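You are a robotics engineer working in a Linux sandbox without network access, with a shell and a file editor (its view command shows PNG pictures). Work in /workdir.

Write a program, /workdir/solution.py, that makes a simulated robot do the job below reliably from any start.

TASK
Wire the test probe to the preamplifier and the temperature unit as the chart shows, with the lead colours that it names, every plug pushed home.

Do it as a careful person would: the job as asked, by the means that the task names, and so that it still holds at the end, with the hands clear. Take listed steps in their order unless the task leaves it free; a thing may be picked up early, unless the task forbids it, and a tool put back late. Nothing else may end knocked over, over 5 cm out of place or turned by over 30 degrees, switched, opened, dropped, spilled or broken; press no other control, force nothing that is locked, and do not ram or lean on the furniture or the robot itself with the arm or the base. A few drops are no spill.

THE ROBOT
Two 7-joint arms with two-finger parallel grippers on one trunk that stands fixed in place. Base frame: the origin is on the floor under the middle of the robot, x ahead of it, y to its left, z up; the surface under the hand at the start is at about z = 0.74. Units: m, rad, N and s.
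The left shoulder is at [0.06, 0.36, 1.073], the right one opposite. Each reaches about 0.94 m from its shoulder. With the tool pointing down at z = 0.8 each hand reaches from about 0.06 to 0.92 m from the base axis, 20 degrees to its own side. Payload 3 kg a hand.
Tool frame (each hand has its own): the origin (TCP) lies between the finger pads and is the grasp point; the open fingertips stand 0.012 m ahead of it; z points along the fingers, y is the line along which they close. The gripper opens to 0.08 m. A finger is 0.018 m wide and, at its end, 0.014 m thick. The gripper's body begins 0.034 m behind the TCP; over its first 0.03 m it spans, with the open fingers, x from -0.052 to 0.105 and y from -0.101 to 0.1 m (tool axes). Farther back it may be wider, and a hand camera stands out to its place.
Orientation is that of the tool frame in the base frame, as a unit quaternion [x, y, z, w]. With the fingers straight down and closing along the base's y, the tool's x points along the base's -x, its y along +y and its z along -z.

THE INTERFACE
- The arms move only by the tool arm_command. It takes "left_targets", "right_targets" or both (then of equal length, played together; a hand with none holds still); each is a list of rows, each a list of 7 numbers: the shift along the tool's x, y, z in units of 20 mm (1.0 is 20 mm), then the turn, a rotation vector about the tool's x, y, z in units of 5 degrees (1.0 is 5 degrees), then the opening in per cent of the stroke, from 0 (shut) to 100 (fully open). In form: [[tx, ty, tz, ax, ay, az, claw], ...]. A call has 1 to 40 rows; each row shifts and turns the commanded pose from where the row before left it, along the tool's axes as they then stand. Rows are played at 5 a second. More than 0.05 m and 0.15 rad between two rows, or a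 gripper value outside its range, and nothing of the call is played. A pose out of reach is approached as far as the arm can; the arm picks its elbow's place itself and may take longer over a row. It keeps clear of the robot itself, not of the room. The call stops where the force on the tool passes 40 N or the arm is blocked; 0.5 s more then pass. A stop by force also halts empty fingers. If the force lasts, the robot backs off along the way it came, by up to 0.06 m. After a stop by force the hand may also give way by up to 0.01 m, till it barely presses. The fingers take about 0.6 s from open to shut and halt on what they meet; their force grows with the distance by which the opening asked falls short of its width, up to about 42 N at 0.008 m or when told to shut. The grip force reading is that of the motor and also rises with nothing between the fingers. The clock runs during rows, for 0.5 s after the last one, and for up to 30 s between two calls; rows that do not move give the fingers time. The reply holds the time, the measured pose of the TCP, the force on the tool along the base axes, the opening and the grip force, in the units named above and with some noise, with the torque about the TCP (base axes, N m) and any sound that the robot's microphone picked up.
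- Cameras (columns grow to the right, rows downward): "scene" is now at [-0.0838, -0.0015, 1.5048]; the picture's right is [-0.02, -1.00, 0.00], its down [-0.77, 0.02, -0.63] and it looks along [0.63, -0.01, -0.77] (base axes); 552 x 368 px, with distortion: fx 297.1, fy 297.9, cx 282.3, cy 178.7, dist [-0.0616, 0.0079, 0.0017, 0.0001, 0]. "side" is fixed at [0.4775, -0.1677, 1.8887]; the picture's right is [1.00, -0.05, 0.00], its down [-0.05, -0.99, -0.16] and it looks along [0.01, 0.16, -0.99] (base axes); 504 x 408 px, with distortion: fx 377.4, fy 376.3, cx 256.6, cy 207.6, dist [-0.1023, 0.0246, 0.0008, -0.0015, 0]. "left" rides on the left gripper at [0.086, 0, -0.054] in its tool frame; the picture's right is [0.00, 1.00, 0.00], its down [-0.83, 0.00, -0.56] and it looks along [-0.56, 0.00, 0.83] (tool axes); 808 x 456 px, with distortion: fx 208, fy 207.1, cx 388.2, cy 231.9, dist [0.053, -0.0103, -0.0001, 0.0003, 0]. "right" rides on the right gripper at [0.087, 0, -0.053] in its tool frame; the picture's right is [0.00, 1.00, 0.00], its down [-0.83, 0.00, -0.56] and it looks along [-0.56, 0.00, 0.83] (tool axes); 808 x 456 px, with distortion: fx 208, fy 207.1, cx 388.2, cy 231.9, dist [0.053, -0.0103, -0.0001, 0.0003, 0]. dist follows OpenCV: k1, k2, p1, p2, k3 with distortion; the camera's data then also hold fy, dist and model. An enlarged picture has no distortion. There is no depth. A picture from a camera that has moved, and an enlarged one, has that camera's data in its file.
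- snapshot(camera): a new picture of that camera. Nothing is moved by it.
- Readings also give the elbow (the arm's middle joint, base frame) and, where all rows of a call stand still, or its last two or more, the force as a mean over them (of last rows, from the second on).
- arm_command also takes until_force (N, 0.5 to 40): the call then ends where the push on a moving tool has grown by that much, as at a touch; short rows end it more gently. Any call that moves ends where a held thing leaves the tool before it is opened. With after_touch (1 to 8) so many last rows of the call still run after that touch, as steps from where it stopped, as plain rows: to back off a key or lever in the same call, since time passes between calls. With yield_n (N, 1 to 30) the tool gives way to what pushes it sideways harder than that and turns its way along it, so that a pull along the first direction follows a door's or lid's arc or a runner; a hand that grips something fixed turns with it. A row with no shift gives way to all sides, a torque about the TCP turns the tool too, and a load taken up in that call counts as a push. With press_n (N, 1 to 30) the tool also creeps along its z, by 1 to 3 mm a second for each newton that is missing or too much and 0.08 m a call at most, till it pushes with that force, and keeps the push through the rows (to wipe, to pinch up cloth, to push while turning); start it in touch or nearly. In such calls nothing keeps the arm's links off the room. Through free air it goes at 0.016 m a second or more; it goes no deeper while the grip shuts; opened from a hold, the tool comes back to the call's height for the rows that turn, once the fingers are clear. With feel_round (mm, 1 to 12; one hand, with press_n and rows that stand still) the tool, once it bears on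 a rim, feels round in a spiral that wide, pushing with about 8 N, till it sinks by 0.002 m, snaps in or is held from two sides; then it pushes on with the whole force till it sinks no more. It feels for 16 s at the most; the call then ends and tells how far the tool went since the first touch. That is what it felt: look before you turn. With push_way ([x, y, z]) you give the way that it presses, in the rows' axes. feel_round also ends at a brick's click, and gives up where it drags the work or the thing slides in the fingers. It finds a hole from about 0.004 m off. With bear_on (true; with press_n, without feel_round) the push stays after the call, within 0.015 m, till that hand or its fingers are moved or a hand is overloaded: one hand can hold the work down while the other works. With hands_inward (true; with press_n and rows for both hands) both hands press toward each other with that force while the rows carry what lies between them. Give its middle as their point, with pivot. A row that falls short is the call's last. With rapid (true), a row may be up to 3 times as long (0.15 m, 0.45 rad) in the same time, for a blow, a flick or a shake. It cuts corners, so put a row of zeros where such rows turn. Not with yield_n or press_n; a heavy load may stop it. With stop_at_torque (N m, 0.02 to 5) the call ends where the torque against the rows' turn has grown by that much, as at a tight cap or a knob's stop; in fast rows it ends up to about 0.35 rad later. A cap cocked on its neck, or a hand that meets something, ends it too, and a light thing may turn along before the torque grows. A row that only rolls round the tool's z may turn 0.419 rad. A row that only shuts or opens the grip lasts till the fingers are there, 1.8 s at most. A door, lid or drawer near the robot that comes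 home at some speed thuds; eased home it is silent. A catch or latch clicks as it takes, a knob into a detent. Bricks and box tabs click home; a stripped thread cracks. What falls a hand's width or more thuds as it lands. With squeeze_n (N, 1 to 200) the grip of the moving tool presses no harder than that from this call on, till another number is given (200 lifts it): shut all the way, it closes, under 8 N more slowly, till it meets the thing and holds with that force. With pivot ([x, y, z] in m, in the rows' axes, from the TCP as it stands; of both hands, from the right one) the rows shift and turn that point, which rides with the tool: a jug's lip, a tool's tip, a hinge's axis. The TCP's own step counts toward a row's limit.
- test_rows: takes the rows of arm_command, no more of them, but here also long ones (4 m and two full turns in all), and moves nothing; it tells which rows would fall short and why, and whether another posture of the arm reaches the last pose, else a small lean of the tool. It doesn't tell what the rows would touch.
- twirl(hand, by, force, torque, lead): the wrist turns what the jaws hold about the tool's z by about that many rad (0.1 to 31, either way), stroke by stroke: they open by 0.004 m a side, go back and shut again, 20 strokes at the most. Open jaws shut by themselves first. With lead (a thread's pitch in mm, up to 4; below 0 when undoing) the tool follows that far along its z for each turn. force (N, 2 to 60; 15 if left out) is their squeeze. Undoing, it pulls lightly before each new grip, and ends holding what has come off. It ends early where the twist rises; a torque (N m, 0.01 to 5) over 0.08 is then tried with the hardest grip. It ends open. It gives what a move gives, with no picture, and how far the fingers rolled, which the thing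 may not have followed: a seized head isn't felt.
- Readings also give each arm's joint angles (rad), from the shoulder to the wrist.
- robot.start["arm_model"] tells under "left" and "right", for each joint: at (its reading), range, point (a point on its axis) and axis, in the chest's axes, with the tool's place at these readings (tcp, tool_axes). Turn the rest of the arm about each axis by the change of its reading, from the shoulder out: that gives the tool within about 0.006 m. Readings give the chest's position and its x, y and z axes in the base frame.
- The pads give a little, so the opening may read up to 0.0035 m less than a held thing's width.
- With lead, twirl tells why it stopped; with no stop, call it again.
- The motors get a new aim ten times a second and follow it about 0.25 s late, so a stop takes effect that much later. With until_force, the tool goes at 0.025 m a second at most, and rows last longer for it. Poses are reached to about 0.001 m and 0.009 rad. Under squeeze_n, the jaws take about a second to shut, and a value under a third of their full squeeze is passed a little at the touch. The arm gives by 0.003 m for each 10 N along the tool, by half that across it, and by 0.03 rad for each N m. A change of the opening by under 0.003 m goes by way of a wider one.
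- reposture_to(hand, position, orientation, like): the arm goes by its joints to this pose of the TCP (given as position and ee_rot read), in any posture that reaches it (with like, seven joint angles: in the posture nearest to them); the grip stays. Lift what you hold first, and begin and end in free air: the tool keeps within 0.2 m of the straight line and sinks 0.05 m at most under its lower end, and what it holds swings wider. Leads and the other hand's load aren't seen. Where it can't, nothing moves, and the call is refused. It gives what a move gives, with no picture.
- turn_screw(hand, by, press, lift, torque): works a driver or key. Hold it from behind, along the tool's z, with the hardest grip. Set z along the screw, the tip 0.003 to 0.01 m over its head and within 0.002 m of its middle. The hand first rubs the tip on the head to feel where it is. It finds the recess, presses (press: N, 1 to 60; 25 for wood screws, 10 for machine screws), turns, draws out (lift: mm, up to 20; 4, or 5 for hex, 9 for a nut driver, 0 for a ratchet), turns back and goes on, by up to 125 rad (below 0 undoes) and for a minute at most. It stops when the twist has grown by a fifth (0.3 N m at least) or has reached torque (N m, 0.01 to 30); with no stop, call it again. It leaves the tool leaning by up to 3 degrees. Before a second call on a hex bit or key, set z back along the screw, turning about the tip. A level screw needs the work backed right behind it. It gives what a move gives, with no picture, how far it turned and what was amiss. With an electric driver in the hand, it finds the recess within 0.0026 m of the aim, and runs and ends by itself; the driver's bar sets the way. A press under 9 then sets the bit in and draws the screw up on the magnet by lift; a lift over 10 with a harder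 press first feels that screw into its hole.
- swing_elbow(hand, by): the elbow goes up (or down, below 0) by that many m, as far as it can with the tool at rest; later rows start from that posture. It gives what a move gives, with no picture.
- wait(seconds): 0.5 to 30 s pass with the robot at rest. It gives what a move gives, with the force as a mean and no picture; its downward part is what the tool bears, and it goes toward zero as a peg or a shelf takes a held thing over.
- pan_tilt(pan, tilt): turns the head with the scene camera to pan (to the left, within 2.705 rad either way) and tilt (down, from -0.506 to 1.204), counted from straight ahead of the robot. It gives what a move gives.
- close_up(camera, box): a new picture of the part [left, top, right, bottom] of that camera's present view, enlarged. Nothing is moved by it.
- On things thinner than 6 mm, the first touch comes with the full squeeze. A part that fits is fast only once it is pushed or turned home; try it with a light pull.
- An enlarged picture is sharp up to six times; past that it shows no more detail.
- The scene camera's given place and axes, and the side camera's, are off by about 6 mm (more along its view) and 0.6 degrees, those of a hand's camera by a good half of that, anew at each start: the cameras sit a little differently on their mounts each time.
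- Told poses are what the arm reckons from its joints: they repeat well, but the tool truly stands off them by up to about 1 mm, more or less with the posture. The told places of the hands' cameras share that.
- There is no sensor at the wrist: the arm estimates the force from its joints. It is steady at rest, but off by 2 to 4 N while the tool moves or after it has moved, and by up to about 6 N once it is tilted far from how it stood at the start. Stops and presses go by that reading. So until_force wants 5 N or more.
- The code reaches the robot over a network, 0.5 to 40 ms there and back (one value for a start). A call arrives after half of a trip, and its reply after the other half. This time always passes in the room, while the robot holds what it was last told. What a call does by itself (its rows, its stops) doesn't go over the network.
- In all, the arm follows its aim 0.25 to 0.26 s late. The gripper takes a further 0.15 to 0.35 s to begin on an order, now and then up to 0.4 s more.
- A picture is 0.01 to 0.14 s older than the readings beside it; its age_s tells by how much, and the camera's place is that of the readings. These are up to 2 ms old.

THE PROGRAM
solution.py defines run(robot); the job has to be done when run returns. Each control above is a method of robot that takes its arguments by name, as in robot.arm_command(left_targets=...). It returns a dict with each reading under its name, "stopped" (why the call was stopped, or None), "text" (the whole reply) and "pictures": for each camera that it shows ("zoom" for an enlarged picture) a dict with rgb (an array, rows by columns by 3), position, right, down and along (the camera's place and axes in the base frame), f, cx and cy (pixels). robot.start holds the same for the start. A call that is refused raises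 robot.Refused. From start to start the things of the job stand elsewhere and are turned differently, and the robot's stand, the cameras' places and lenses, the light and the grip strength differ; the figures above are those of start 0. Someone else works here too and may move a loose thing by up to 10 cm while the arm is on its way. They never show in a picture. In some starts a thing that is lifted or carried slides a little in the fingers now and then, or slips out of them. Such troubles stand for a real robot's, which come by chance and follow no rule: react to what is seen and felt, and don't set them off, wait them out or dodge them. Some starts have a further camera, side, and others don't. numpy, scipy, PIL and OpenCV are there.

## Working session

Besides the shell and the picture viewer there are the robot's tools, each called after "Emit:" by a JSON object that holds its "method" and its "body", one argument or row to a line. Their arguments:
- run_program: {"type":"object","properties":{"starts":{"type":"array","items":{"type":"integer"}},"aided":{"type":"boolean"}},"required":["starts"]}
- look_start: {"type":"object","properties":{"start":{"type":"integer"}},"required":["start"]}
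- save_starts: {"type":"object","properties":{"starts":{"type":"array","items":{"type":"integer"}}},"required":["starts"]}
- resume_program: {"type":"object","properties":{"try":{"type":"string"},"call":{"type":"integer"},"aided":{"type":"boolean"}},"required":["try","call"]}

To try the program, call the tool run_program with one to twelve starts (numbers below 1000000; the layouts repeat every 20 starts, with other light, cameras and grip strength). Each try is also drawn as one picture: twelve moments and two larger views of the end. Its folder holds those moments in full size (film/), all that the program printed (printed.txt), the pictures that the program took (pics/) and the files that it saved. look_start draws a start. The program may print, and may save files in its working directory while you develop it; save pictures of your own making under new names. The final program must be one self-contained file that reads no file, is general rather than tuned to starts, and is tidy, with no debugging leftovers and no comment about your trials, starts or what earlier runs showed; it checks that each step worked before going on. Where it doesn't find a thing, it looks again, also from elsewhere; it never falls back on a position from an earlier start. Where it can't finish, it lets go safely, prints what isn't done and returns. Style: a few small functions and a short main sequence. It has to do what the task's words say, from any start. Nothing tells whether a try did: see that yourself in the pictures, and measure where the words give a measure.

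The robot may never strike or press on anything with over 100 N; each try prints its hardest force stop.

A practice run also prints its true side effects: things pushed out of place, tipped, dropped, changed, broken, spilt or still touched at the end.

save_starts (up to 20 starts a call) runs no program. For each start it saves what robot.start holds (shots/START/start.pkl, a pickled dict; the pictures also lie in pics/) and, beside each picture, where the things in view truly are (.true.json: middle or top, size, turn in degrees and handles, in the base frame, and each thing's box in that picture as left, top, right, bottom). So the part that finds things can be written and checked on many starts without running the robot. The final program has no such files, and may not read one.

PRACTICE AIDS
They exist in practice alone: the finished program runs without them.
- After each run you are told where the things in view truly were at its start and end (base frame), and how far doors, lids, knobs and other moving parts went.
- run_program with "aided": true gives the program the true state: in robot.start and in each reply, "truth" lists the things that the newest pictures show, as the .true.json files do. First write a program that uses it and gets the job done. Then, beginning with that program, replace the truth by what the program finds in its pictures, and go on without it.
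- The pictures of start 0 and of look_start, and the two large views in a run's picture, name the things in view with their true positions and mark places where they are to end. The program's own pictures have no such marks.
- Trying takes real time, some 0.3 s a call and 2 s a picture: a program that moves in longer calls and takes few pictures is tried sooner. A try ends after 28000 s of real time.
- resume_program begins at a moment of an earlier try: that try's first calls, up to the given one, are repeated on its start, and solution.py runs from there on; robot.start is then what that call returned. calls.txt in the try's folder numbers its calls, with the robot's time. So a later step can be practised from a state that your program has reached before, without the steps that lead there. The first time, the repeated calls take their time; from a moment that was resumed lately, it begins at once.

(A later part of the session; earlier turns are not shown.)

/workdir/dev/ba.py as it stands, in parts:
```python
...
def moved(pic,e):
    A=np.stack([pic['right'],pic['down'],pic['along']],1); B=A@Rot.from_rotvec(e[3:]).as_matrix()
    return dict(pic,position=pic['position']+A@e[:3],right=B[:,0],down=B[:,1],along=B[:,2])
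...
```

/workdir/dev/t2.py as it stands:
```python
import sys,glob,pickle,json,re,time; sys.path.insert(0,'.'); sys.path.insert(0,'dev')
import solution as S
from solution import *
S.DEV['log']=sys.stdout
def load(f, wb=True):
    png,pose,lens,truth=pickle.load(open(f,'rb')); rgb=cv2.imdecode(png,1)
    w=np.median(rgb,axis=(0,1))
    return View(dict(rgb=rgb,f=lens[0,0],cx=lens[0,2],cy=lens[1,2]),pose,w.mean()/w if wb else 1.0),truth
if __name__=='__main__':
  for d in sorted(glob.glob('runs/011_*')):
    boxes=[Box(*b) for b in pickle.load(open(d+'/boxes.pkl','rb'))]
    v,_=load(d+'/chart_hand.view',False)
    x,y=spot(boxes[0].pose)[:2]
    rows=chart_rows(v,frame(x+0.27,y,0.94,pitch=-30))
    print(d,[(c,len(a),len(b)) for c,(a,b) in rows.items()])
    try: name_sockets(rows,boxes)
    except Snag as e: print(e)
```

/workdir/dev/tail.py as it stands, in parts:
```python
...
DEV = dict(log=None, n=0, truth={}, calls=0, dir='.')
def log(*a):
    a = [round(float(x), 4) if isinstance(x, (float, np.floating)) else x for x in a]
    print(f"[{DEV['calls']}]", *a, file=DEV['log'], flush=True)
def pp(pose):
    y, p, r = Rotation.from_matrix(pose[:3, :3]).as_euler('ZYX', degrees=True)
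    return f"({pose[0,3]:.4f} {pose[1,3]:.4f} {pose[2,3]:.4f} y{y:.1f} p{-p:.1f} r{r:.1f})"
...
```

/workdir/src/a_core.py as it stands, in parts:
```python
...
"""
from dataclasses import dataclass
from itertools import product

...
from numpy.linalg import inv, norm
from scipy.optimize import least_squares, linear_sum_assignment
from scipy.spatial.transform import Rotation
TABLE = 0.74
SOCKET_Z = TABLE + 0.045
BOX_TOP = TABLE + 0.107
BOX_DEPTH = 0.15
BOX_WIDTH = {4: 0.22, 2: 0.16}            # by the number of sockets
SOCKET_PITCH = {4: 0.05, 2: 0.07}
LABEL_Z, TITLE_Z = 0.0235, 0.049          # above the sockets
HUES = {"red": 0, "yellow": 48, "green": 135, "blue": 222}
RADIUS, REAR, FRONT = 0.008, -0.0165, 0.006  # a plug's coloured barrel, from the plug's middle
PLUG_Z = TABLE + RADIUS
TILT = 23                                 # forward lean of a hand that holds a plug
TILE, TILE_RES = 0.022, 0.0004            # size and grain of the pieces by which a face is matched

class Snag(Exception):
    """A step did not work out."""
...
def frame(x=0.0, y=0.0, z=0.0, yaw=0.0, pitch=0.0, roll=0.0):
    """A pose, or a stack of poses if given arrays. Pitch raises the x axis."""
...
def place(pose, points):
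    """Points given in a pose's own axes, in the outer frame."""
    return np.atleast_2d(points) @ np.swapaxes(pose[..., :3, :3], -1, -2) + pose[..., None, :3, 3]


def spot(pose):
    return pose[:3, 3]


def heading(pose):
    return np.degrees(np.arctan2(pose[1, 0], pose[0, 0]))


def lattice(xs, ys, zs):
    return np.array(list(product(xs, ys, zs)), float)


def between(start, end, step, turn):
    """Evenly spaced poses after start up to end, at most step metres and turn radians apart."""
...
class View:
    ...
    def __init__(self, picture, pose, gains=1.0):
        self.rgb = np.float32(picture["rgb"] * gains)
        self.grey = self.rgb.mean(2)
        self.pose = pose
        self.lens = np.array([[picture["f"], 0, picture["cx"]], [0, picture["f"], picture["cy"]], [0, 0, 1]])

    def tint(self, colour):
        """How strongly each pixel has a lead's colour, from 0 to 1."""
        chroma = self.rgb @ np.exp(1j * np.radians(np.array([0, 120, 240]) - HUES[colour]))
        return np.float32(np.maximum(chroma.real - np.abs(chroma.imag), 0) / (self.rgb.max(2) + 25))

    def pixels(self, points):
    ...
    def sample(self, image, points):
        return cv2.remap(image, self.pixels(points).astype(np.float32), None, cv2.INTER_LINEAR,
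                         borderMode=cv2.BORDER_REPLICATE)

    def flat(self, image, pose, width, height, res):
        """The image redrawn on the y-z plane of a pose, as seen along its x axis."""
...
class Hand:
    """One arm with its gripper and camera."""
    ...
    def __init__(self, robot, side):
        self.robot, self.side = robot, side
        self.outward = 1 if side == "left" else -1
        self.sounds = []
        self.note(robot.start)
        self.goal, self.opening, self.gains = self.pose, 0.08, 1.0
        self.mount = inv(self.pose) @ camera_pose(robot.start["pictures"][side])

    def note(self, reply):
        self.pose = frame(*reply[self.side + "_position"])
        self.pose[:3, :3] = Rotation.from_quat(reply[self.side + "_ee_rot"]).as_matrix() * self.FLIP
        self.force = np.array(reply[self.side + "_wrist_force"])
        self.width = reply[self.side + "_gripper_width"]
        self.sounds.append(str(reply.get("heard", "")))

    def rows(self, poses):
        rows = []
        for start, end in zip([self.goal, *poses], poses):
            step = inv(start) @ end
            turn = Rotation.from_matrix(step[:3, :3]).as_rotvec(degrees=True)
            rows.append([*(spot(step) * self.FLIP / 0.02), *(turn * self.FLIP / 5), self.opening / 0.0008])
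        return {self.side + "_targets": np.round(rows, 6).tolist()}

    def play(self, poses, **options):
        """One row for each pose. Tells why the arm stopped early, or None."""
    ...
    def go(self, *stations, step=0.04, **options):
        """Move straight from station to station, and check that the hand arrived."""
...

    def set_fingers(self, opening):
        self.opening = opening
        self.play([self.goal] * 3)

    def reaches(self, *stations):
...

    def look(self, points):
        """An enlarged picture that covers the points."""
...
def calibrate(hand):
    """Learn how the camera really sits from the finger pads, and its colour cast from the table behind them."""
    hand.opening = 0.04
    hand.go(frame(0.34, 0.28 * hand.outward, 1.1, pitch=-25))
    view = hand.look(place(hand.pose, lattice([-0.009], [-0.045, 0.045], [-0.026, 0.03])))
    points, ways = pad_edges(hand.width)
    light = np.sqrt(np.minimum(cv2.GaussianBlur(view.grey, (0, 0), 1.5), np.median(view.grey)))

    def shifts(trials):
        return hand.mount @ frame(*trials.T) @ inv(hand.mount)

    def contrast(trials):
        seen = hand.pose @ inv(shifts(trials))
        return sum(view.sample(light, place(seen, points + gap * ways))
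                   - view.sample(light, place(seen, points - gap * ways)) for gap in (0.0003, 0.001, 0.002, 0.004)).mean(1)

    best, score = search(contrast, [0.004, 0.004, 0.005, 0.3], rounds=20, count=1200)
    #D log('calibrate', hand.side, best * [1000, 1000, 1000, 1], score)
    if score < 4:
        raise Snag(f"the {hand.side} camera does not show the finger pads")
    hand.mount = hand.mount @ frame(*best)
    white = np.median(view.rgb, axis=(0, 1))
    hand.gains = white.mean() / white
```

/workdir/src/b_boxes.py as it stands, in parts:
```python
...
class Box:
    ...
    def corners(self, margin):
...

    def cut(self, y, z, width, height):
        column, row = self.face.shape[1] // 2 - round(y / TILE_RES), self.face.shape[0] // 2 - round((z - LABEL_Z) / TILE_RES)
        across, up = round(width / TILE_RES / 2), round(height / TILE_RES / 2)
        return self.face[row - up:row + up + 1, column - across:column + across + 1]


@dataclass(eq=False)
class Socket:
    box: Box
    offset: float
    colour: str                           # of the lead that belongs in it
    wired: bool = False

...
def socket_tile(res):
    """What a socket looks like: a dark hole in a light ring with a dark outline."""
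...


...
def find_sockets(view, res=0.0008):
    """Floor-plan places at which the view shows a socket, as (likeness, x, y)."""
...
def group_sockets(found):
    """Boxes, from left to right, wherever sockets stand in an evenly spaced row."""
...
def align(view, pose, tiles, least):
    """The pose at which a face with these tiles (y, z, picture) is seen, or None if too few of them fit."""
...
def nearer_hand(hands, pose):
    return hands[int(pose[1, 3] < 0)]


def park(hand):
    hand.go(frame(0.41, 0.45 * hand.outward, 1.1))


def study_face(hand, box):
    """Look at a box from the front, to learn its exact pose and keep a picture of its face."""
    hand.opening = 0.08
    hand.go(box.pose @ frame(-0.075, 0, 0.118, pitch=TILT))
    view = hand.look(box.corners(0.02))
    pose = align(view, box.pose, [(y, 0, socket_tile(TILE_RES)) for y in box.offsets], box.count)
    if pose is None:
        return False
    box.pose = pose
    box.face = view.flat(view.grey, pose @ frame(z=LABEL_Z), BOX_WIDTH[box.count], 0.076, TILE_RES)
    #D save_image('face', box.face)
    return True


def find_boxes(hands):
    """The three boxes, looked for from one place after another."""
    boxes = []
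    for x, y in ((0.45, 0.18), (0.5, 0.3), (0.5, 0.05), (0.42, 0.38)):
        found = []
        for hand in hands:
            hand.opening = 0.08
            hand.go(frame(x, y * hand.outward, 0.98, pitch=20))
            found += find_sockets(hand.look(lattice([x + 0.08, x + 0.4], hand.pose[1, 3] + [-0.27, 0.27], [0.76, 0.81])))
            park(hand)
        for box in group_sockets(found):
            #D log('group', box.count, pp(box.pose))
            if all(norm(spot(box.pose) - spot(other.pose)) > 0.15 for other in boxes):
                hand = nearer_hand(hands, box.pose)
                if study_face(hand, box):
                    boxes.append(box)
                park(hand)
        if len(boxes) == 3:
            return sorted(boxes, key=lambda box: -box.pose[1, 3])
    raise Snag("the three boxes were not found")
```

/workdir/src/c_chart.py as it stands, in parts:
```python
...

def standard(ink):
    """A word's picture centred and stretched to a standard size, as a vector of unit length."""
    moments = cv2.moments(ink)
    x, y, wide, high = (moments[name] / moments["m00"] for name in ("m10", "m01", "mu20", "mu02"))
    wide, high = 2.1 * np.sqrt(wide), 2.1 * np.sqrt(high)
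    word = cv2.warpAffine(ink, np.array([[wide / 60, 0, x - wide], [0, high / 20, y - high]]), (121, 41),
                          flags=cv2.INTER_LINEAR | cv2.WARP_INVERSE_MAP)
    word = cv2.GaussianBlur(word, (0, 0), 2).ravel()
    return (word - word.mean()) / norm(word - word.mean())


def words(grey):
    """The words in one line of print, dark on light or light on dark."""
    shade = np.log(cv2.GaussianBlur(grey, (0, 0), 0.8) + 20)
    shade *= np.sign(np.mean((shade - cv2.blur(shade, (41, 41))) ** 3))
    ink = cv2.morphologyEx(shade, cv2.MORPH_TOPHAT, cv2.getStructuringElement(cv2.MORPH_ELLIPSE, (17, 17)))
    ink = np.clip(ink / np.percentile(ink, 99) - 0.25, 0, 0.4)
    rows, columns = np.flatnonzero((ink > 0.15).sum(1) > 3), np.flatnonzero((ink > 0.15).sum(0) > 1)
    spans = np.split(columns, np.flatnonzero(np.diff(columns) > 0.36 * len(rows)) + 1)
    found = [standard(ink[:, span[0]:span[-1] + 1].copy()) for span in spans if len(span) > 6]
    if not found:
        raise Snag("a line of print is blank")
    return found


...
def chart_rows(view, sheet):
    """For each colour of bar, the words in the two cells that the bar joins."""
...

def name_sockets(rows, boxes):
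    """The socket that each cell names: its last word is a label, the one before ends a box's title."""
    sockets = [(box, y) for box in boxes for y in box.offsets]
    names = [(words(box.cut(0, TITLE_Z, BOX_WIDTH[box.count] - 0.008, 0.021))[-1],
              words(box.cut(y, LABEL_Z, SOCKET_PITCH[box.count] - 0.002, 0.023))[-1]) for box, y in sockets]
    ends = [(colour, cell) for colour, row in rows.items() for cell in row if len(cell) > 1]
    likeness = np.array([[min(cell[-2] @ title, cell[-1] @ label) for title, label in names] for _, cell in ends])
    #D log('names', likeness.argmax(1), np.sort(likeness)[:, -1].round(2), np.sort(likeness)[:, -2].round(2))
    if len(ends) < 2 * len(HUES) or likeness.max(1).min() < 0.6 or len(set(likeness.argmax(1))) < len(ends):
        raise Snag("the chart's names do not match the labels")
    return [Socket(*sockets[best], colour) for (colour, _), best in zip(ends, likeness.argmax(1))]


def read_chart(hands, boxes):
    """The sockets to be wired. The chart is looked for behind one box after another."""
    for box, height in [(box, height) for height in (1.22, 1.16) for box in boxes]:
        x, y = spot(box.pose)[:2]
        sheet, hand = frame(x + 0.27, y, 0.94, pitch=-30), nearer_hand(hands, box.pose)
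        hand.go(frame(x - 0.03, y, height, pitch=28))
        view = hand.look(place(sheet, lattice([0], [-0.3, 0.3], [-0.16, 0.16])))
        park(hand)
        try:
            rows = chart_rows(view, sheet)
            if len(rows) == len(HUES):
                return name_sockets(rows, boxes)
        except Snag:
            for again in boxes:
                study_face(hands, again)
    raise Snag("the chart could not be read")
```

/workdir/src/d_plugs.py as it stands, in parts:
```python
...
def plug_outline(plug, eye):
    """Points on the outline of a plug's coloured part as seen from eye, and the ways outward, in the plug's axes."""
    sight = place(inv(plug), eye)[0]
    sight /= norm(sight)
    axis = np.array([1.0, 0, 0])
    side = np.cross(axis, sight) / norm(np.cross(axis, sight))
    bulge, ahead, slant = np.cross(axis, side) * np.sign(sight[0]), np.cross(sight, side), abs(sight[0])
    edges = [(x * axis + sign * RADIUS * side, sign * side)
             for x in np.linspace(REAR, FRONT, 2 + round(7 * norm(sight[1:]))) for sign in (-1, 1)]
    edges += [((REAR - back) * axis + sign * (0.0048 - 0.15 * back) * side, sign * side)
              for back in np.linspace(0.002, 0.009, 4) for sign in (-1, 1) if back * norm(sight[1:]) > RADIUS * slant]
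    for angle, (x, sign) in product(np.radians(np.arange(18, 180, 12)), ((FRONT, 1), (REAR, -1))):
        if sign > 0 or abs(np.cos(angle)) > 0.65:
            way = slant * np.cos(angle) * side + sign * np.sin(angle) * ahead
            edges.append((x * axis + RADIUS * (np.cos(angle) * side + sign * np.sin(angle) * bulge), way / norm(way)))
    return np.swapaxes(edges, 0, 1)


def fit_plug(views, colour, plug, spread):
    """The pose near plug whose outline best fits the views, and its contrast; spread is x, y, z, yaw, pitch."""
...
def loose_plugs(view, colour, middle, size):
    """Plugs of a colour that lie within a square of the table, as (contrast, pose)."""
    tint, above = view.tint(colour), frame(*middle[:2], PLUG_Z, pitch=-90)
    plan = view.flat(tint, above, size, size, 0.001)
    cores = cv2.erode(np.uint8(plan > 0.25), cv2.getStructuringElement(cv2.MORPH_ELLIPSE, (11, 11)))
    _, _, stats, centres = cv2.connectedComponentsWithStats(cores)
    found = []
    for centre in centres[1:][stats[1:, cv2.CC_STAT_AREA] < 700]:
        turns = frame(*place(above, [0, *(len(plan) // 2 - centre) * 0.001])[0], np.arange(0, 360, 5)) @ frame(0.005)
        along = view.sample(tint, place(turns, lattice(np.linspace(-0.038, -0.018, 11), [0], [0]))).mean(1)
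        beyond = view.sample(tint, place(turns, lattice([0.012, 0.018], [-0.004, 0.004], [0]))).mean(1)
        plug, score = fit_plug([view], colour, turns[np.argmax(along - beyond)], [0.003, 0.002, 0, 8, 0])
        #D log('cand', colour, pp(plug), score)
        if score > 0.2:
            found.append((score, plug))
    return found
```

View /workdir/v/m.png

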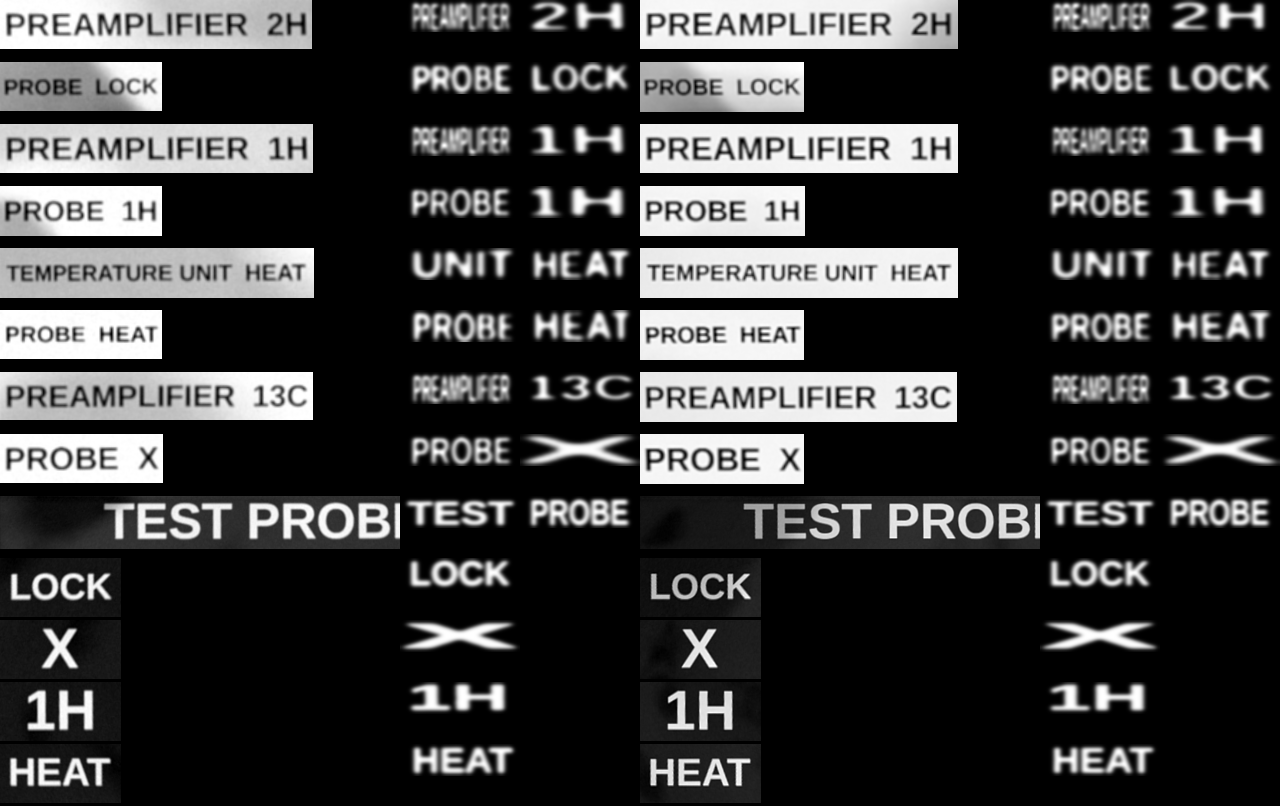

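```bash
cd /workdir; python3 - <<'E'
s=open('src/c_chart.py').read()
a=s.index('def standard('); b=s.index('def words(')
s=s[:a]+'''def standard(ink):
    """A word's picture brought to a standard size in several slightly different ways, as unit vectors."""
    moments = cv2.moments(ink)
    x, y, wide, high = (moments[name] / moments["m00"] for name in ("m10", "m01", "mu20", "mu02"))
    wide, high = 2.1 * np.sqrt(wide), 2.1 * np.sqrt(high)
    ways = []
    for left, right in product((0.96, 1, 1.04), repeat=2):
        warp = np.array([[(left + right) * wide / 120, 0, x - left * wide], [0, high / 20, y - high]])
        word = cv2.warpAffine(ink, warp, (121, 41), flags=cv2.INTER_LINEAR | cv2.WARP_INVERSE_MAP)
        word = cv2.GaussianBlur(word, (0, 0), 2).ravel()
        ways.append((word - word.mean()) / norm(word - word.mean()))
    return np.array(ways)


'''+s[b:]
a=s.index('def name_sockets(')
s=s[:a]+'''def name_sockets(rows, boxes):
    """The socket that each cell names: its last word is a label, the one before ends a box's title."""
    sockets = [(box, y) for box in boxes for y in box.offsets]
    names = [(words(box.cut(0, TITLE_Z, BOX_WIDTH[box.count] - 0.008, 0.021))[-1],
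              words(box.cut(y, LABEL_Z, SOCKET_PITCH[box.count] - 0.002, 0.023))[-1]) for box, y in sockets]
    named = {}
    for colour, cell in [(colour, cell) for colour, row in rows.items() for cell in row if len(cell) > 1]:
        likeness = [(cell[-2] @ title.T).max() + (cell[-1] @ label.T).max() for title, label in names]
        second, best = np.argsort(likeness)[-2:]
        #D log('name', colour, best, likeness[best], likeness[second])
        if likeness[best] > max(1.45, likeness[second] + 0.04):
            named[best] = Socket(*sockets[best], colour)
    if len(named) != 2 * len(HUES):
        raise Snag("the chart's names do not match the labels")
    return list(named.values())


def read_chart(hands, boxes):
    """The sockets to be wired. The chart is looked for behind one box after another."""
    for height, box in product((1.22, 1.15), boxes):
        x, y = spot(box.pose)[:2]
        sheet, hand = frame(x + 0.27, y, 0.94, pitch=-30), nearer_hand(hands, box.pose)
        hand.travel(frame(x - 0.03, y, height, pitch=25))
        view = hand.look(place(sheet, lattice([0], [-0.3, 0.3], [-0.16, 0.16])))
        park(hand)
        try:
            return name_sockets(chart_rows(view, sheet), boxes)
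        except Snag:
            study_face(hands, box, aside=0.03)
    raise Snag("the chart could not be read")

'''
open('src/c_chart.py','w').write(s)

s=open('src/a_core.py').read()
s=s.replace("RADIUS, REAR, FRONT = 0.008, -0.0165, 0.006  # a plug's coloured barrel, from the plug's middle\nPLUG_Z = TABLE + RADIUS\nTILT = 23                                 # forward lean of a hand that holds a plug\n",
"""RADIUS, REAR, FRONT = 0.008, -0.013, 0.007  # a plug's coloured barrel, counted from the plug's middle
TIP, HOME = 0.025, 0.015                  # from a plug's middle to its tip, and to the face when it is home
PLUG_Z = TABLE + RADIUS
TILT = 23                                 # forward lean of a hand that plugs in
HIGH = BOX_TOP + 0.025                    # a hand at this height clears the tops of the boxes
""")
s=s.replace('''    def set_fingers(self''','''    def travel(self, pose):
        """Move through free air, changing the arm's posture if the straight way fails."""
        if self.reaches(pose):
            start = len(self.news)
            try:
                return self.go(pose)
            except Snag:
                if any(self.news[start:]):
                    raise
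        turn = Rotation.from_matrix(pose[:3, :3] * self.FLIP).as_quat()
        try:
            self.note(self.robot.reposture_to(hand=self.side, position=spot(pose).tolist(), orientation=turn.tolist(),
                                              like=list(self.robot.start[self.side + "_joint angles"])))
        except self.robot.Refused as refusal:
            raise Snag(f"the {self.side} arm found no way ({refusal})") from None
        #D log('REPOSTURE', pp(self.pose))
        self.goal = self.pose
        self.go(pose)

    def settle(self, pose):
        """Correct what the arm's readings say is missing to a pose that it has just been sent to."""
        self.go(pose @ inv(self.pose) @ self.goal)

    def set_fingers(self''')
s=s.replace('''        self.sounds = []
''','''        self.news = []
''').replace('''        self.sounds.append(str(reply.get("heard", "")))
''','''        self.heard = str(reply.get("heard", ""))
        self.news.append(reply["stopped"])
''')
s=s.replace("hand.go(frame(0.34, 0.28 * hand.outward, 1.1, pitch=-25))","hand.travel(frame(0.34, 0.28 * hand.outward, 1.1, pitch=-25))")
open('src/a_core.py','w').write(s)

s=open('src/b_boxes.py').read()
a=s.index('def park(')
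s=s[:a]+'''def park(hand):
    hand.travel(frame(0.42, 0.45 * hand.outward, 1.1))


def before(pose):
    """Where a hand stands to see the face round a socket or of a box."""
    return pose @ frame(-0.075, 0, 0.118, pitch=TILT)


def study_face(hands, box, aside=0.0):
    """Look at a box from the front, to learn its exact pose and keep a picture of its face."""
    hand = nearer_hand(hands, box.pose)
    hand.travel(before(box.pose @ frame(y=aside)))
    view = hand.look(box.corners(0.02))
    park(hand)
    pose = align(view, box.pose, [(y, 0, socket_tile(TILE_RES)) for y in box.offsets], box.count)
    if pose is not None:
        box.pose = pose
        box.face = view.flat(view.grey, pose @ frame(z=LABEL_Z), BOX_WIDTH[box.count], 0.076, TILE_RES)
    return pose is not None


def find_boxes(hands):
    """The three boxes, looked for from one place after another."""
    boxes = []
    for x, y in ((0.47, 0.18), (0.52, 0.3), (0.52, 0.05), (0.45, 0.38)):
        found = []
        for hand in hands:
            hand.opening = 0.08
            hand.travel(frame(x, y * hand.outward, 0.98, pitch=18))
            found += find_sockets(hand.look(lattice([x + 0.06, x + 0.38], hand.pose[1, 3] + [-0.27, 0.27], [0.76, 0.81])))
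            park(hand)
        for box in group_sockets(found):
            #D log('group', box.count, pp(box.pose))
            if all(norm(spot(box.pose) - spot(other.pose)) > 0.15 for other in boxes) and study_face(hands, box):
                boxes.append(box)
        if len(boxes) == 3:
            return sorted(boxes, key=lambda box: -box.pose[1, 3])
    raise Snag("the three boxes were not found")


def rediscover(view, box, res=0.0016):
    """Where within a hand's breadth of its last place the view shows the face of a box that was moved."""
    face = cv2.resize(box.face, None, fx=TILE_RES / res, fy=TILE_RES / res, interpolation=cv2.INTER_AREA)
    grey, found = cv2.GaussianBlur(view.grey, (0, 0), 1.2), []
    for yaw, ahead in product(range(-30, 31, 6), np.arange(-0.12, 0.121, 0.003)):
        pose = box.pose @ frame(ahead, yaw=yaw)
        strip = view.flat(grey, pose @ frame(z=LABEL_Z), BOX_WIDTH[box.count] + 0.26, (len(face) + 2) * res, res)
        likeness = cv2.matchTemplate(strip, face, cv2.TM_CCOEFF_NORMED).max(0)
        found.append((likeness.max(), pose @ frame(y=(len(likeness) / 2 - np.argmax(likeness)) * res)))
    return max(found, key=lambda one: one[0])[1]


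def check_box(hand, box, offset=0.0):
    """Go in front of a box and measure its pose anew, following it if it was moved. Gives the view."""
    for _ in range(3):
        hand.travel(before(box.pose @ frame(y=offset)))
        view = hand.look(box.corners(0.02))
        pose = align(view, box.pose, box.tiles(), 5)
        if pose is not None:
            box.pose = pose
            return view
        hand.travel(frame(-0.04, 0, 0.04) @ hand.goal)
        view = hand.look(box.corners(0.12))
        pose = align(view, rediscover(view, box), box.tiles(), 5)
        #D log('REDISCOVER', pose is not None and pp(pose))
        box.pose = box.pose if pose is None else pose
    raise Snag("a box was lost from sight")

'''
s=s.replace('''        return self.face[row - up:row + up + 1, column - across:column + across + 1]
''','''        return self.face[row - up:row + up + 1, column - across:column + across + 1]

    def tiles(self):
        """The sockets and the pieces of print on the face, as (y, z, picture)."""
        places = [(y + aside, LABEL_Z) for y in self.offsets for aside in (-0.008, 0.008)]
        places += [(y, 0) for y in self.offsets] + [(y, TITLE_Z) for y in np.arange(-0.06, 0.061, 0.02)]
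        places = np.round(np.array(places) / TILE_RES) * TILE_RES
        return [(y, z, self.cut(y, z, TILE, TILE)) for y, z in places]
''')
s=s.replace("        column, row = self.face.shape[1] // 2 - round(y / TILE_RES), self.face.shape[0] // 2 - round((z - LABEL_Z) / TILE_RES)\n",
"        row, column = np.array(self.face.shape) // 2 - [round((z - LABEL_Z) / TILE_RES), round(y / TILE_RES)]\n")
open('src/b_boxes.py','w').write(s)
s=open('src/a_core.py').read()
s=s.replace("LABEL_Z, TITLE_Z = 0.0235, 0.049 ","LABEL_Z, TITLE_Z = 0.0236, 0.0492").replace(", linear_sum_assignment","")
s=s.replace("from dataclasses import dataclass\n","from dataclasses import dataclass, field\n")
open('src/a_core.py','w').write(s)
s=open('src/d_plugs.py').read()
s=s.replace("sign * (0.0048 - 0.15 * back) * side","sign * (0.0057 - 0.18 * back) * side").replace("np.linspace(0.002, 0.009, 4)","np.linspace(0.003, 0.012, 4)").replace("if score > 0.2:","if score > 0.14:").replace("@ frame(0.005)","@ frame(0.003)").replace("np.linspace(-0.038, -0.018, 11)","np.linspace(-0.036, -0.016, 11)")
open('src/d_plugs.py','w').write(s)
E
cat > src/e_plan.py <<'E'

# ---------------------------------------------------------------- planning

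GRIP = frame(-0.010, 0, 0.0068)           # the grasp point, in a plug's axes
HAND_HULL = np.vstack([
    lattice([-0.022, 0.022], np.linspace(-0.102, 0.102, 25), [0.034]),                  # body
    lattice([-0.032, 0, 0.032], np.linspace(-0.102, 0.102, 25), [0.07, 0.11]),
    lattice([0], np.linspace(-0.102, 0.102, 25), [0.034]),
    lattice([0.03, 0.041, 0.052], [-0.016, 0, 0.016], [0.0465, 0.082]),                 # plug of the gripper's cable
    lattice([-0.11, -0.096, -0.078, -0.05], [-0.012, 0.012], [0.052, 0.08]),            # camera
    lattice([-0.045, 0, 0.045], [-0.045, 0, 0.045], [0.12, 0.16, 0.2]),                 # wrist
    lattice([-0.009, 0.009], [-0.027, 0, 0.027], [-0.011, 0, 0.007]),                   # fingers
    lattice([-0.01, 0.01], [-0.039, 0.039], [0.023, 0.034])])


@dataclass
class Bench:
    hands: list
    boxes: list
    sockets: list
    setbacks: list = field(default_factory=list)    # places at which a grasp came to nothing

    def clearance(self, points):
        """The least distance from the points to the boxes, a column on each, and the plugs that are in."""
        solids = [(socket.pose @ frame(-0.02), (0.02, RADIUS, RADIUS)) for socket in self.sockets if socket.wired]
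        for box in self.boxes:
            middle = box.pose @ frame(BOX_DEPTH / 2)
            solids += [(middle, (BOX_DEPTH / 2, BOX_WIDTH[box.count] / 2, BOX_TOP - SOCKET_Z)), (middle, (0.042, 0.04, 0.24))]
        gaps = [np.abs(place(inv(pose), points.reshape(-1, 3))) - half for pose, half in solids]
        return min((norm(np.maximum(gap, 0), axis=1) + np.minimum(gap.max(1), 0)).min() for gap in gaps)

    def room(self, *poses):
        return self.clearance(place(np.array(poses), HAND_HULL))

    def open_sockets(self, colour):
        return [socket for socket in self.sockets if socket.colour == colour and not socket.wired]


@dataclass
class Plug:
    colour: str
    pose: np.ndarray
    view: View


@dataclass
class Grasp:
    plug: Plug
    skew: float                           # the closing fingers turn the plug by this much
    tilt: float = TILT

    @property
    def pose(self):
        return frame(*spot(self.plug.pose), heading(self.plug.pose)) @ GRIP @ frame(yaw=self.skew, pitch=self.tilt)

    @property
    def opening(self):
        return 0.023 + 0.0004 * abs(self.skew)

    def clutter(self, view):
        """The share of the fingers' and the plug's ground on which the view shows another lead."""
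        half = self.opening / 2 + 0.014
        ground = frame(*spot(self.pose)[:2], TABLE + 0.004, heading(self.pose))
        points = place(ground, lattice(np.linspace(-0.008, 0.014, 12), np.linspace(-half, half, 27), [0]))[None]
        own = np.abs(place(inv(self.plug.pose), points[0])[:, 1]) < 0.014
        return np.mean(np.any([(view.sample(view.tint(colour), points)[0] > 0.25) & ~(own & (colour == self.plug.colour))
                               for colour in HUES], axis=0))


def raised(pose, height=HIGH):
    return frame(z=height - pose[2, 3]) @ pose


def cramped(hand, pose):
    """Whether the wrist comes so near the shoulder that the arm would fold up."""
    return norm(place(pose, [0, 0, 0.21])[0, :2] - [0.06, 0.36 * hand.outward]) < (0.35 if pose[2, 0] > 0.1 else 0.27)


def stance(bench, socket, held):
    """The hand's pose with the held plug home, rolled about the pin as far as the neighbours ask."""
    def posed(roll):
        return socket.pose @ frame(-HOME, roll=roll) @ inv(held)

    def merit(roll):
        home = posed(roll)
        ready = backed(home, socket, 0.022)
        way = [raised(ready), *between(raised(ready), ready, 0.015, 1), backed(home, socket, 0.011), home]
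        return min(bench.room(*way), 0.008) - 0.00002 * abs(roll)

    return posed(max(range(-40, 41, 5), key=merit))


def backed(pose, socket, distance):
    return frame(*(-distance * socket.pose[:3, 0])) @ pose


def survey(bench):
    """The loose plugs that both hands see from above the table."""
    front = min(box.pose[0, 3] for box in bench.boxes)
    middle = np.mean([box.pose[1, 3] for box in bench.boxes])
    sightings = []
    for hand in bench.hands:
        y = middle + 0.21 * hand.outward
        hand.opening = 0.08
        hand.travel(frame(front - 0.14, y, 1.0, pitch=-8))
        view = hand.look(lattice([front - 0.33, front + 0.06], [y - 0.3, y + 0.3], [TABLE]))
        for colour in filter(bench.open_sockets, HUES):
            for _, pose in loose_plugs(view, colour, [front - 0.13, y], 0.64):
                if bench.clearance(spot(pose) + np.linspace(0, 0.4, 30)[:, None] * (spot(view.pose) - spot(pose))) > 0.003:
                    sightings.append((abs(pose[1, 3] - y), Plug(colour, pose, view)))
    plugs = []
    for _, plug in sorted(sightings, key=lambda sighting: sighting[0]):
        if all(other.colour != plug.colour or norm(spot(other.pose) - spot(plug.pose)) > 0.02 for other in plugs):
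            plugs.append(plug)
    #D log('SURVEY', ' '.join(p.colour[0] + pp(p.pose)[:-11] + ')' for p in plugs))
    return plugs


def trouble(bench, grasp):
    """How much is to be feared of a grasp."""
    if bench.room(grasp.pose) < 0.005:
        return np.inf
    failures = sum(norm(place - spot(grasp.plug.pose)) < 0.02 for place in bench.setbacks)
    return 20 * grasp.clutter(grasp.plug.view) + failures + abs(grasp.skew) / 100 + max(abs(heading(grasp.pose)) - 40, 0) / 40


def wirings(bench, plugs):
    """Ways to take a plug straight to a socket, as (cost, hand, grasp, socket)."""
    for plug in plugs:
        partners = [other for other in plugs if other.colour == plug.colour and other is not plug]
        for grasp in (Grasp(plug, skew) for skew in (0, -15, 15, -30, 30)):
            risk = trouble(bench, grasp)
            for hand, socket in product(bench.hands, bench.open_sockets(plug.colour)):
                stretch = max(norm(spot(pose)[:2] - [0.06, 0.36 * hand.outward]) for pose in (plug.pose, socket.pose))
                drag = sum(max(norm(spot(other.pose) - spot(socket.pose)) - 0.2, 0) for other in partners)
                if not cramped(hand, grasp.pose):
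                    yield risk + 0.5 * stretch + 2 * drag, hand, grasp, socket


def free_place(bench, plug, plugs):
    """A clear spot on the table from which a plug can be taken to its socket."""
    target = np.mean([spot(socket.pose) for socket in bench.open_sockets(plug.colour)], axis=0)
    front = min(box.pose[0, 3] for box in bench.boxes)

    def cost(pose):
        grasp = Grasp(Plug(plug.colour, pose, plug.view), 0)
        wide = Grasp(grasp.plug, 0)
        easy = any(not cramped(hand, grasp.pose) and abs(pose[1, 3] - 0.36 * hand.outward) < 0.5 for hand in bench.hands)
        shift = norm(spot(pose) - spot(plug.pose))
        return trouble(bench, grasp) + 3 * (not easy) + 2 * shift + 2 * abs(pose[1, 3] - target[1]) + (shift < 0.03)

    return min((frame(front - back, plug.pose[1, 3] + aside, PLUG_Z)
                for back, aside in product((0.06, 0.085, 0.11, 0.135), np.arange(-0.12, 0.121, 0.02))), key=cost)


def shifts(bench, plugs):
    """Ways to take a plug with upright fingers and lay it down better, as (cost, hand, grasp, None)."""
    for plug, skew in product(plugs, (0, -20, 20, -40, 40)):
        grasp = Grasp(plug, skew, tilt=0)
        for hand in bench.hands:
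            if not cramped(hand, grasp.pose):
                yield 3 + trouble(bench, grasp) / 2 + abs(plug.pose[1, 3] - 0.36 * hand.outward), hand, grasp, None


def choose(bench, plugs):
    """The cheapest move that an arm can reach; the other hand is parked."""
    options = sorted([*wirings(bench, plugs), *shifts(bench, plugs)], key=lambda option: option[0])
    for cost, hand, grasp, socket in options:
        if cost < np.inf:
            way = [raised(grasp.pose), grasp.pose, raised(grasp.pose)]
            if socket:
                way += [before(socket.pose), stance(bench, socket, inv(GRIP @ frame(pitch=TILT)))]
            for other in bench.hands:
                if other is not hand:
                    park(other)
            if hand.reaches(*way):
                #D log('CHOOSE', cost, hand.side, grasp.plug.colour, pp(grasp.plug.pose), 'skew', grasp.skew, 'clutter', grasp.clutter(grasp.plug.view), socket and pp(socket.pose))
                return hand, grasp, socket
    raise Snag("no plug can be taken")

E
cat > src/f_do.py <<'E'

# ---------------------------------------------------------------- handling

def around(pose, reach):
    return place(pose, lattice([-reach, reach], [-reach, reach], [0]))


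def measure(hand, grasp):
    """Look at the plug from two heights, and correct its pose."""
    plug = grasp.plug
    hand.opening = 0.05
    hand.travel(raised(grasp.pose))
    upper = hand.look(around(plug.pose, 0.045))
    near = [one for one in loose_plugs(upper, plug.colour, spot(plug.pose), 0.1)
            if norm(spot(one[1]) - spot(plug.pose)) < 0.015 and one[1][:3, 0] @ plug.pose[:3, 0] > 0.9]
    if not near:
        raise Snag("the plug is no longer there")
    plug.pose, plug.view = max(near, key=lambda one: one[0])[1], upper
    hand.go(raised(grasp.pose, TABLE + 0.06), until_force=15)
    lower = hand.look(around(plug.pose, 0.03))
    plug.pose, score = fit_plug([upper, lower], plug.colour, plug.pose, [0.003, 0.001, 0.003, 2, 3])
    #D log('MEASURE', pp(plug.pose), score, 'clutter', grasp.clutter(upper), truth_of(plug.colour, plug.pose))
    if score < 0.2:
        raise Snag("the plug is no longer there")


def holding(hand):
    return abs(hand.width - 0.0146) < 0.0012


def pick(bench, hand, grasp):
    """Take a plug by its barrel and lift it. Gives its pose in the hand."""
    bench.setbacks.append(spot(grasp.plug.pose))
    measure(hand, grasp)
    pose = raised(grasp.pose, max(grasp.plug.pose[2, 3], PLUG_Z) + GRIP[2, 3])
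    if bench.room(pose) < 0.002:
        raise Snag("there is no room for the hand")
    hand.opening = grasp.opening
    hand.go(raised(pose, pose[2, 3] + 0.02), step=0.01, until_force=15)
    hand.settle(raised(pose, pose[2, 3] + 0.02))
    hand.go(frame(z=-0.02) @ hand.goal, step=0.005, until_force=12)
    hand.set_fingers(0)
    if not holding(hand):
        raise Snag("the fingers did not close on the barrel alone")
    hand.go(raised(hand.goal), step=0.025)
    bench.setbacks.pop()
    return inv(GRIP @ frame(pitch=grasp.tilt))


def release(hand):
    """Open the fingers a little and draw them off along their own line, then up."""
    hand.set_fingers(0.026)
    clear = hand.goal @ frame(z=0.025)
    hand.go(clear, raised(clear, max(HIGH, clear[2, 3])), step=0.02)


def lay_down(hand, pose):
    hand.travel(raised(pose))
    hand.go(raised(pose, pose[2, 3] + 0.015), step=0.02)
    hand.play(between(hand.goal, raised(pose, pose[2, 3] + 0.001), 0.005, 1), until_force=8)
    release(hand)


def sight_in(hand, socket, held):
    """With the pin before the socket, measure the box and how the plug really lies in the fingers."""
    view = hand.look(place(socket.pose, lattice([0], [-0.085, 0.085], [-0.03, 0.04])))
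    plug, score = fit_plug([view], socket.colour, hand.pose @ held, [0, 0, 0.002, 0, 3])
    pose = align(view, socket.box.pose, socket.box.tiles(), 3)
    #D log('SIGHT', pp(inv(hand.pose @ held) @ plug), score, 'box', pose is not None and pp(inv(socket.box.pose) @ pose), 'true in hand', truth_of(socket.colour, hand.pose @ held))
    #D keep(f"sight{DEV['calls']}_{socket.colour}", view, hand.pose @ held)
    return held


def push_home(hand, socket, home):
    """Push the plug in by small steps, giving way sideways, until it snaps. Tells whether it did."""
    axis = socket.pose[:3, 0]
    hand.go(backed(home, socket, 0.016), step=0.005)
    hand.settle(backed(home, socket, 0.016))
    hand.play([backed(hand.goal, socket, -0.002)] * 3)
    rest, snapped = hand.force, False
    for _ in range(30):
        load = hand.force - rest
        push, short = -load @ axis, (spot(home) - spot(hand.pose)) @ axis
        snapped |= "snap" in hand.heard
        #D log('push', round(short * 1000, 1), round(push, 1), np.round(socket.pose[:3, :3].T @ load, 1)[1:], hand.heard)
        if push > (10 if snapped or short > 0.006 else 19) or short < -0.008 or not holding(hand):
            break
        aside = load + push * axis
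        step = axis * (0.002 if push < 6 else 0.001) + 0.0001 * aside * (norm(aside) > 2)
        if hand.play([frame(*step) @ hand.goal] * 3):
            break
    hand.go(backed(hand.goal, socket, max(push, 0) * 0.0003))
    return snapped


def seated(view, socket):
    """Whether a view of the face shows the right plug home in the socket."""
    home = socket.pose @ frame(-HOME)
    plug, score = fit_plug([view], socket.colour, home, [0.004, 0.0005, 0, 1, 0])
    #D log('SEATED', socket.colour, pp(inv(home) @ plug), score, truth_of(socket.colour, home))
    return score > 0.12 and (inv(home) @ plug)[0, 3] > -0.003


def plug_in(bench, hand, socket, held):
    check_box(hand, socket.box, socket.offset)
    for _ in range(3):
        home = stance(bench, socket, held)
        ready = backed(home, socket, 0.022)
        #D log('STANCE', pp(home), bench.room(home, ready))
        hand.go(*([raised(ready)] if hand.goal[2, 3] > BOX_TOP else []), ready, step=0.02)
        held = sight_in(hand, socket, held)
        if push_home(hand, socket, stance(bench, socket, held)):
            socket.wired = True
            release(hand)
            socket.wired = seated(check_box(hand, socket.box, socket.offset), socket)
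            return
        hand.go(ready, step=0.005)
    hand.go(raised(ready), step=0.02)
    raise Snag("the plug did not go in")


def let_go(bench, hand):
    """After a snag: put down what the hand holds, and get it clear."""
    if hand.opening == 0 and holding(hand) and hand.goal[2, 3] > TABLE + 0.03:
        front = min(box.pose[0, 3] for box in bench.boxes)
        hand.go(raised(hand.goal), step=0.02)
        lay_down(hand, frame(front - 0.1, hand.goal[1, 3], PLUG_Z) @ GRIP @ frame(pitch=np.degrees(np.arcsin(hand.goal[2, 0]))))
    elif hand.goal[2, 3] < HIGH:
        release(hand)


def next_move(bench):
    """Wire one more plug, or lay one down where it can be taken better."""
    plugs = survey(bench)
    hand, grasp, socket = choose(bench, plugs)
    try:
        target = None if socket else free_place(bench, grasp.plug, plugs)
        held = pick(bench, hand, grasp)
        if socket:
            plug_in(bench, hand, socket, held)
        else:
            lay_down(hand, target @ inv(held))
    except Snag as snag:
        #D log('SNAG', snag)
        let_go(bench, hand)


def inspect(bench):
    """Look at every box once more, and mark the sockets whose plug is not home."""
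    for hand in bench.hands:
        park(hand)
    for box in bench.boxes:
        hand = nearer_hand(bench.hands, box.pose)
        hand.opening = 0.08
        view = check_box(hand, box)
        for socket in bench.sockets:
            if socket.box is box:
                socket.wired = seated(view, socket)
        park(hand)


def prepare(robot):
    hands = [Hand(robot, "left"), Hand(robot, "right")]
    for hand in hands:
        hand.travel(frame(0.38, hand.pose[1, 3], 1.12))
    for hand in hands:
        calibrate(hand)
        park(hand)
    boxes = find_boxes(hands)
    return Bench(hands, boxes, read_chart(hands, boxes))


def run(robot):
    bench = prepare(robot)
    for _ in range(20):
        try:
            next_move(bench)
        except Snag as snag:
            #D log('SNAG2', snag)
            break
        if all(socket.wired for socket in bench.sockets):
            inspect(bench)
            if all(socket.wired for socket in bench.sockets):
                break
    print("wired", sum(socket.wired for socket in bench.sockets), "moves", _ + 1)
E
cat >> dev/tail.py <<'E'
def truth_of(colour, pose):
    ts = [t for t in DEV['truth'] if t['name'] == colour + ' plug']
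    if not ts: return 'no truth'
    t = min(ts, key=lambda t: norm(np.array(t['centre']) - spot(pose)))
    e = inv(pose) @ frame(*t['centre'], t['yaw'] + 90, 90 - t.get('tilt', 0))
    return f"T{np.round(spot(e) * 1000, 1)} y{heading(e):.0f} tilt{t.get('tilt')}"
def keep(name, view, extra=None):
    _pickle.dump((cv2.imencode('.png', view.rgb.clip(0, 255).astype(np.uint8))[1], view.pose, view.lens, (DEV['truth'], extra)), open(f"{DEV['dir']}/{name}.view", 'wb'))
E
python3 - <<'E'
s=open('/workdir/src/a_core.py').read()
s=s.replace('''        chroma = self.rgb @ np.exp(1j * np.radians(np.array([0, 120, 240]) - HUES[colour]))
        return np.float32(np.maximum(chroma.real - np.abs(chroma.imag), 0) / (self.rgb.max(2) + 25))
''','''        if colour not in self.tints:
            chroma = self.rgb @ np.exp(1j * np.radians(np.array([0, 120, 240]) - HUES[colour]))
            self.tints[colour] = np.float32(np.maximum(chroma.real - np.abs(chroma.imag), 0) / (self.rgb.max(2) + 25))
        return self.tints[colour]
''').replace("        self.pose = pose\n        self.lens","        self.pose, self.tints = pose, {}\n        self.lens")
open('/workdir/src/a_core.py','w').write(s)
E
python3 dev/build.py; python3 dev/t2.py | grep name | awk '{print $4, $5, $6, $5-$6}' | sort -k2 -n | head -3;  python3 dev/t2.py | grep name | awk '{print $4, $5, $6, $5-$6}' | sort -k4 -n | head -3; python3 dev/t4.py | tail -13
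```

```text
1001 lines
7 1.7563 1.4516 0.3047
6 1.8802 1.6046 0.2756
7 1.8835 1.531 0.3525
3 1.9592 1.8106 0.1486
3 1.9679 1.8151 0.1528
3 1.9758 1.8181 0.1577
runs/011_start0 12  1.2 1.0
runs/011_start1 23  1.0 1.0
runs/011_start10 33  1.0 1.0
runs/011_start12 42  1.0 1.0
runs/011_start15 52  0.9 1.0
runs/011_start19 67  1.3 1.3
runs/011_start2 81  1.4 0.8
runs/011_start3 92  1.0 1.0
runs/011_start5 103  1.0 1.0
runs/011_start7 112  1.0 0.9
112 mean [-0.12 -0.72  0.   -0.02  0.    0.21] std [1.31 1.46 0.   0.92 0.   0.03] min [-3.75 -4.43  0.   -3.71  0.    0.15] max [2.68 4.39 0.   3.65 0.   0.29]
39 mean [ 0.2  -0.18  0.   -0.26  0.    0.43] std [0.93 0.65 0.   0.44 0.   0.06] min [-1.73 -1.74  0.   -1.13  0.    0.32] max [3.79 1.47 0.   0.8  0.   0.52]
39 mean [-0.03 -0.09  0.21 -0.24 -1.75  0.41] std [1.17 0.53 0.66 0.46 1.17 0.06] min [-2.28 -1.3  -1.12 -1.18 -3.97  0.3 ] max [3.58 1.2  2.23 0.76 0.61 0.51]
```

Emit:
{"method": "run_program", "body": {
  "starts": [0,4],
  "aided": true
}}

```text
start 0: the program ran to its end; ended at 630 s after 605 calls; force stops 0; side effects: none; picture: runs/012_start0/film.png
truly, at the start (base frame, m): blue lead middle [0.381, 0.192, 0.743]; blue plug middle [0.485, 0.294, 0.748], turned -73.0 degrees; blue plug middle [0.525, 0.168, 0.748], turned -73.0 degrees; red lead middle [0.399, 0.036, 0.743]; red plug middle [0.539, 0.076, 0.748], turned -101.0 degrees; red plug middle [0.513, -0.054, 0.748], turned -102.0 degrees; yellow lead middle [0.362, -0.055, 0.744]; yellow plug middle [0.497, -0.01, 0.748], turned -100.0 degrees; yellow plug middle [0.484, -0.141, 0.748], turned -99.0 degrees; green lead middle [0.413, -0.199, 0.743]; green plug middle [0.562, -0.177, 0.748], turned -113.0 degrees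; green plug middle [0.511, -0.298, 0.748], turned -113.0 degrees; preamplifier middle [0.699, 0.181, 0.793], turned -82.0 degrees; temperature unit middle [0.724, -0.322, 0.793], turned -105.0 degrees; test probe middle [0.707, -0.088, 0.88], turned -85.0 degrees; wiring chart middle [0.899, 0.19, 0.903], turned -90.0 degrees
truly, at the end (base frame, m): blue lead middle [0.513, 0.079, 0.763]; blue plug middle [0.613, -0.017, 0.785], turned -108.0 degrees; blue plug middle [0.613, 0.143, 0.784], turned -81.0 degrees; red lead middle [0.55, 0.076, 0.774]; red plug middle [0.581, -0.11, 0.784], turned -112.0 degrees; red plug middle [0.51, 0.079, 0.748], turned -157.0 degrees; yellow lead middle [0.483, -0.115, 0.752]; yellow plug middle [0.599, -0.065, 0.785], turned -107.0 degrees; yellow plug middle [0.371, -0.153, 0.748], turned 104.0 degrees; green lead middle [0.502, 0.052, 0.766]; green plug middle [0.62, 0.094, 0.785], turned -82.0 degrees; green plug middle [0.627, 0.031, 0.784], turned -106.0 degrees; preamplifier middle [0.699, 0.181, 0.793], turned -82.0 degrees; test probe middle [0.688, -0.065, 0.88], turned -106.0 degrees; wiring chart middle [0.899, 0.19, 0.903], turned -90.0 degrees
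wired 5 moves 13

start 4: the program ran to its end; ended at 387 s after 376 calls; force stops 0; side effects: none; picture: runs/012_start4/film.png
truly, at the start (base frame, m): blue lead middle [0.38, 0.239, 0.743]; blue plug middle [0.504, 0.314, 0.748], turned -86.0 degrees; blue plug middle [0.514, 0.183, 0.748], turned -86.0 degrees; red lead middle [0.408, -0.072, 0.743]; red plug middle [0.535, -0.001, 0.748], turned -88.0 degrees; red plug middle [0.54, -0.133, 0.748], turned -88.0 degrees; yellow lead middle [0.391, -0.161, 0.744]; yellow plug middle [0.513, -0.081, 0.748], turned -83.0 degrees; yellow plug middle [0.527, -0.212, 0.748], turned -84.0 degrees; green lead middle [0.343, -0.339, 0.743]; green plug middle [0.483, -0.302, 0.748], turned -102.0 degrees; green plug middle [0.456, -0.431, 0.748], turned -102.0 degrees; wiring chart middle [0.844, 0.148, 0.903], turned -89.0 degrees; preamplifier middle [0.646, 0.173, 0.793], turned -95.0 degrees; test probe middle [0.655, -0.085, 0.88], turned -90.0 degrees; temperature unit middle [0.646, -0.33, 0.793], turned -95.0 degrees
truly, at the end (base frame, m): blue lead middle [0.457, 0.015, 0.768]; blue plug middle [0.57, -0.06, 0.785], turned -90.0 degrees; blue plug middle [0.554, 0.156, 0.785], turned -95.0 degrees; red lead middle [0.48, -0.16, 0.774]; red plug middle [0.559, -0.287, 0.785], turned -95.0 degrees; red plug middle [0.57, -0.159, 0.785], turned -90.0 degrees; yellow lead middle [0.44, -0.118, 0.758]; yellow plug middle [0.56, -0.09, 0.749], turned -89.0 degrees; yellow plug middle [0.57, -0.109, 0.785], turned -90.0 degrees; green lead middle [0.449, 0.053, 0.763]; green plug middle [0.569, -0.009, 0.785], turned -90.0 degrees; green plug middle [0.549, 0.106, 0.785], turned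 -95.0 degrees; preamplifier middle [0.646, 0.173, 0.793], turned -95.0 degrees; temperature unit middle [0.646, -0.33, 0.793], turned -95.0 degrees; test probe middle [0.655, -0.085, 0.88], turned -90.0 degrees; wiring chart middle [0.844, 0.148, 0.903], turned -89.0 degrees
wired 7 moves 8
```

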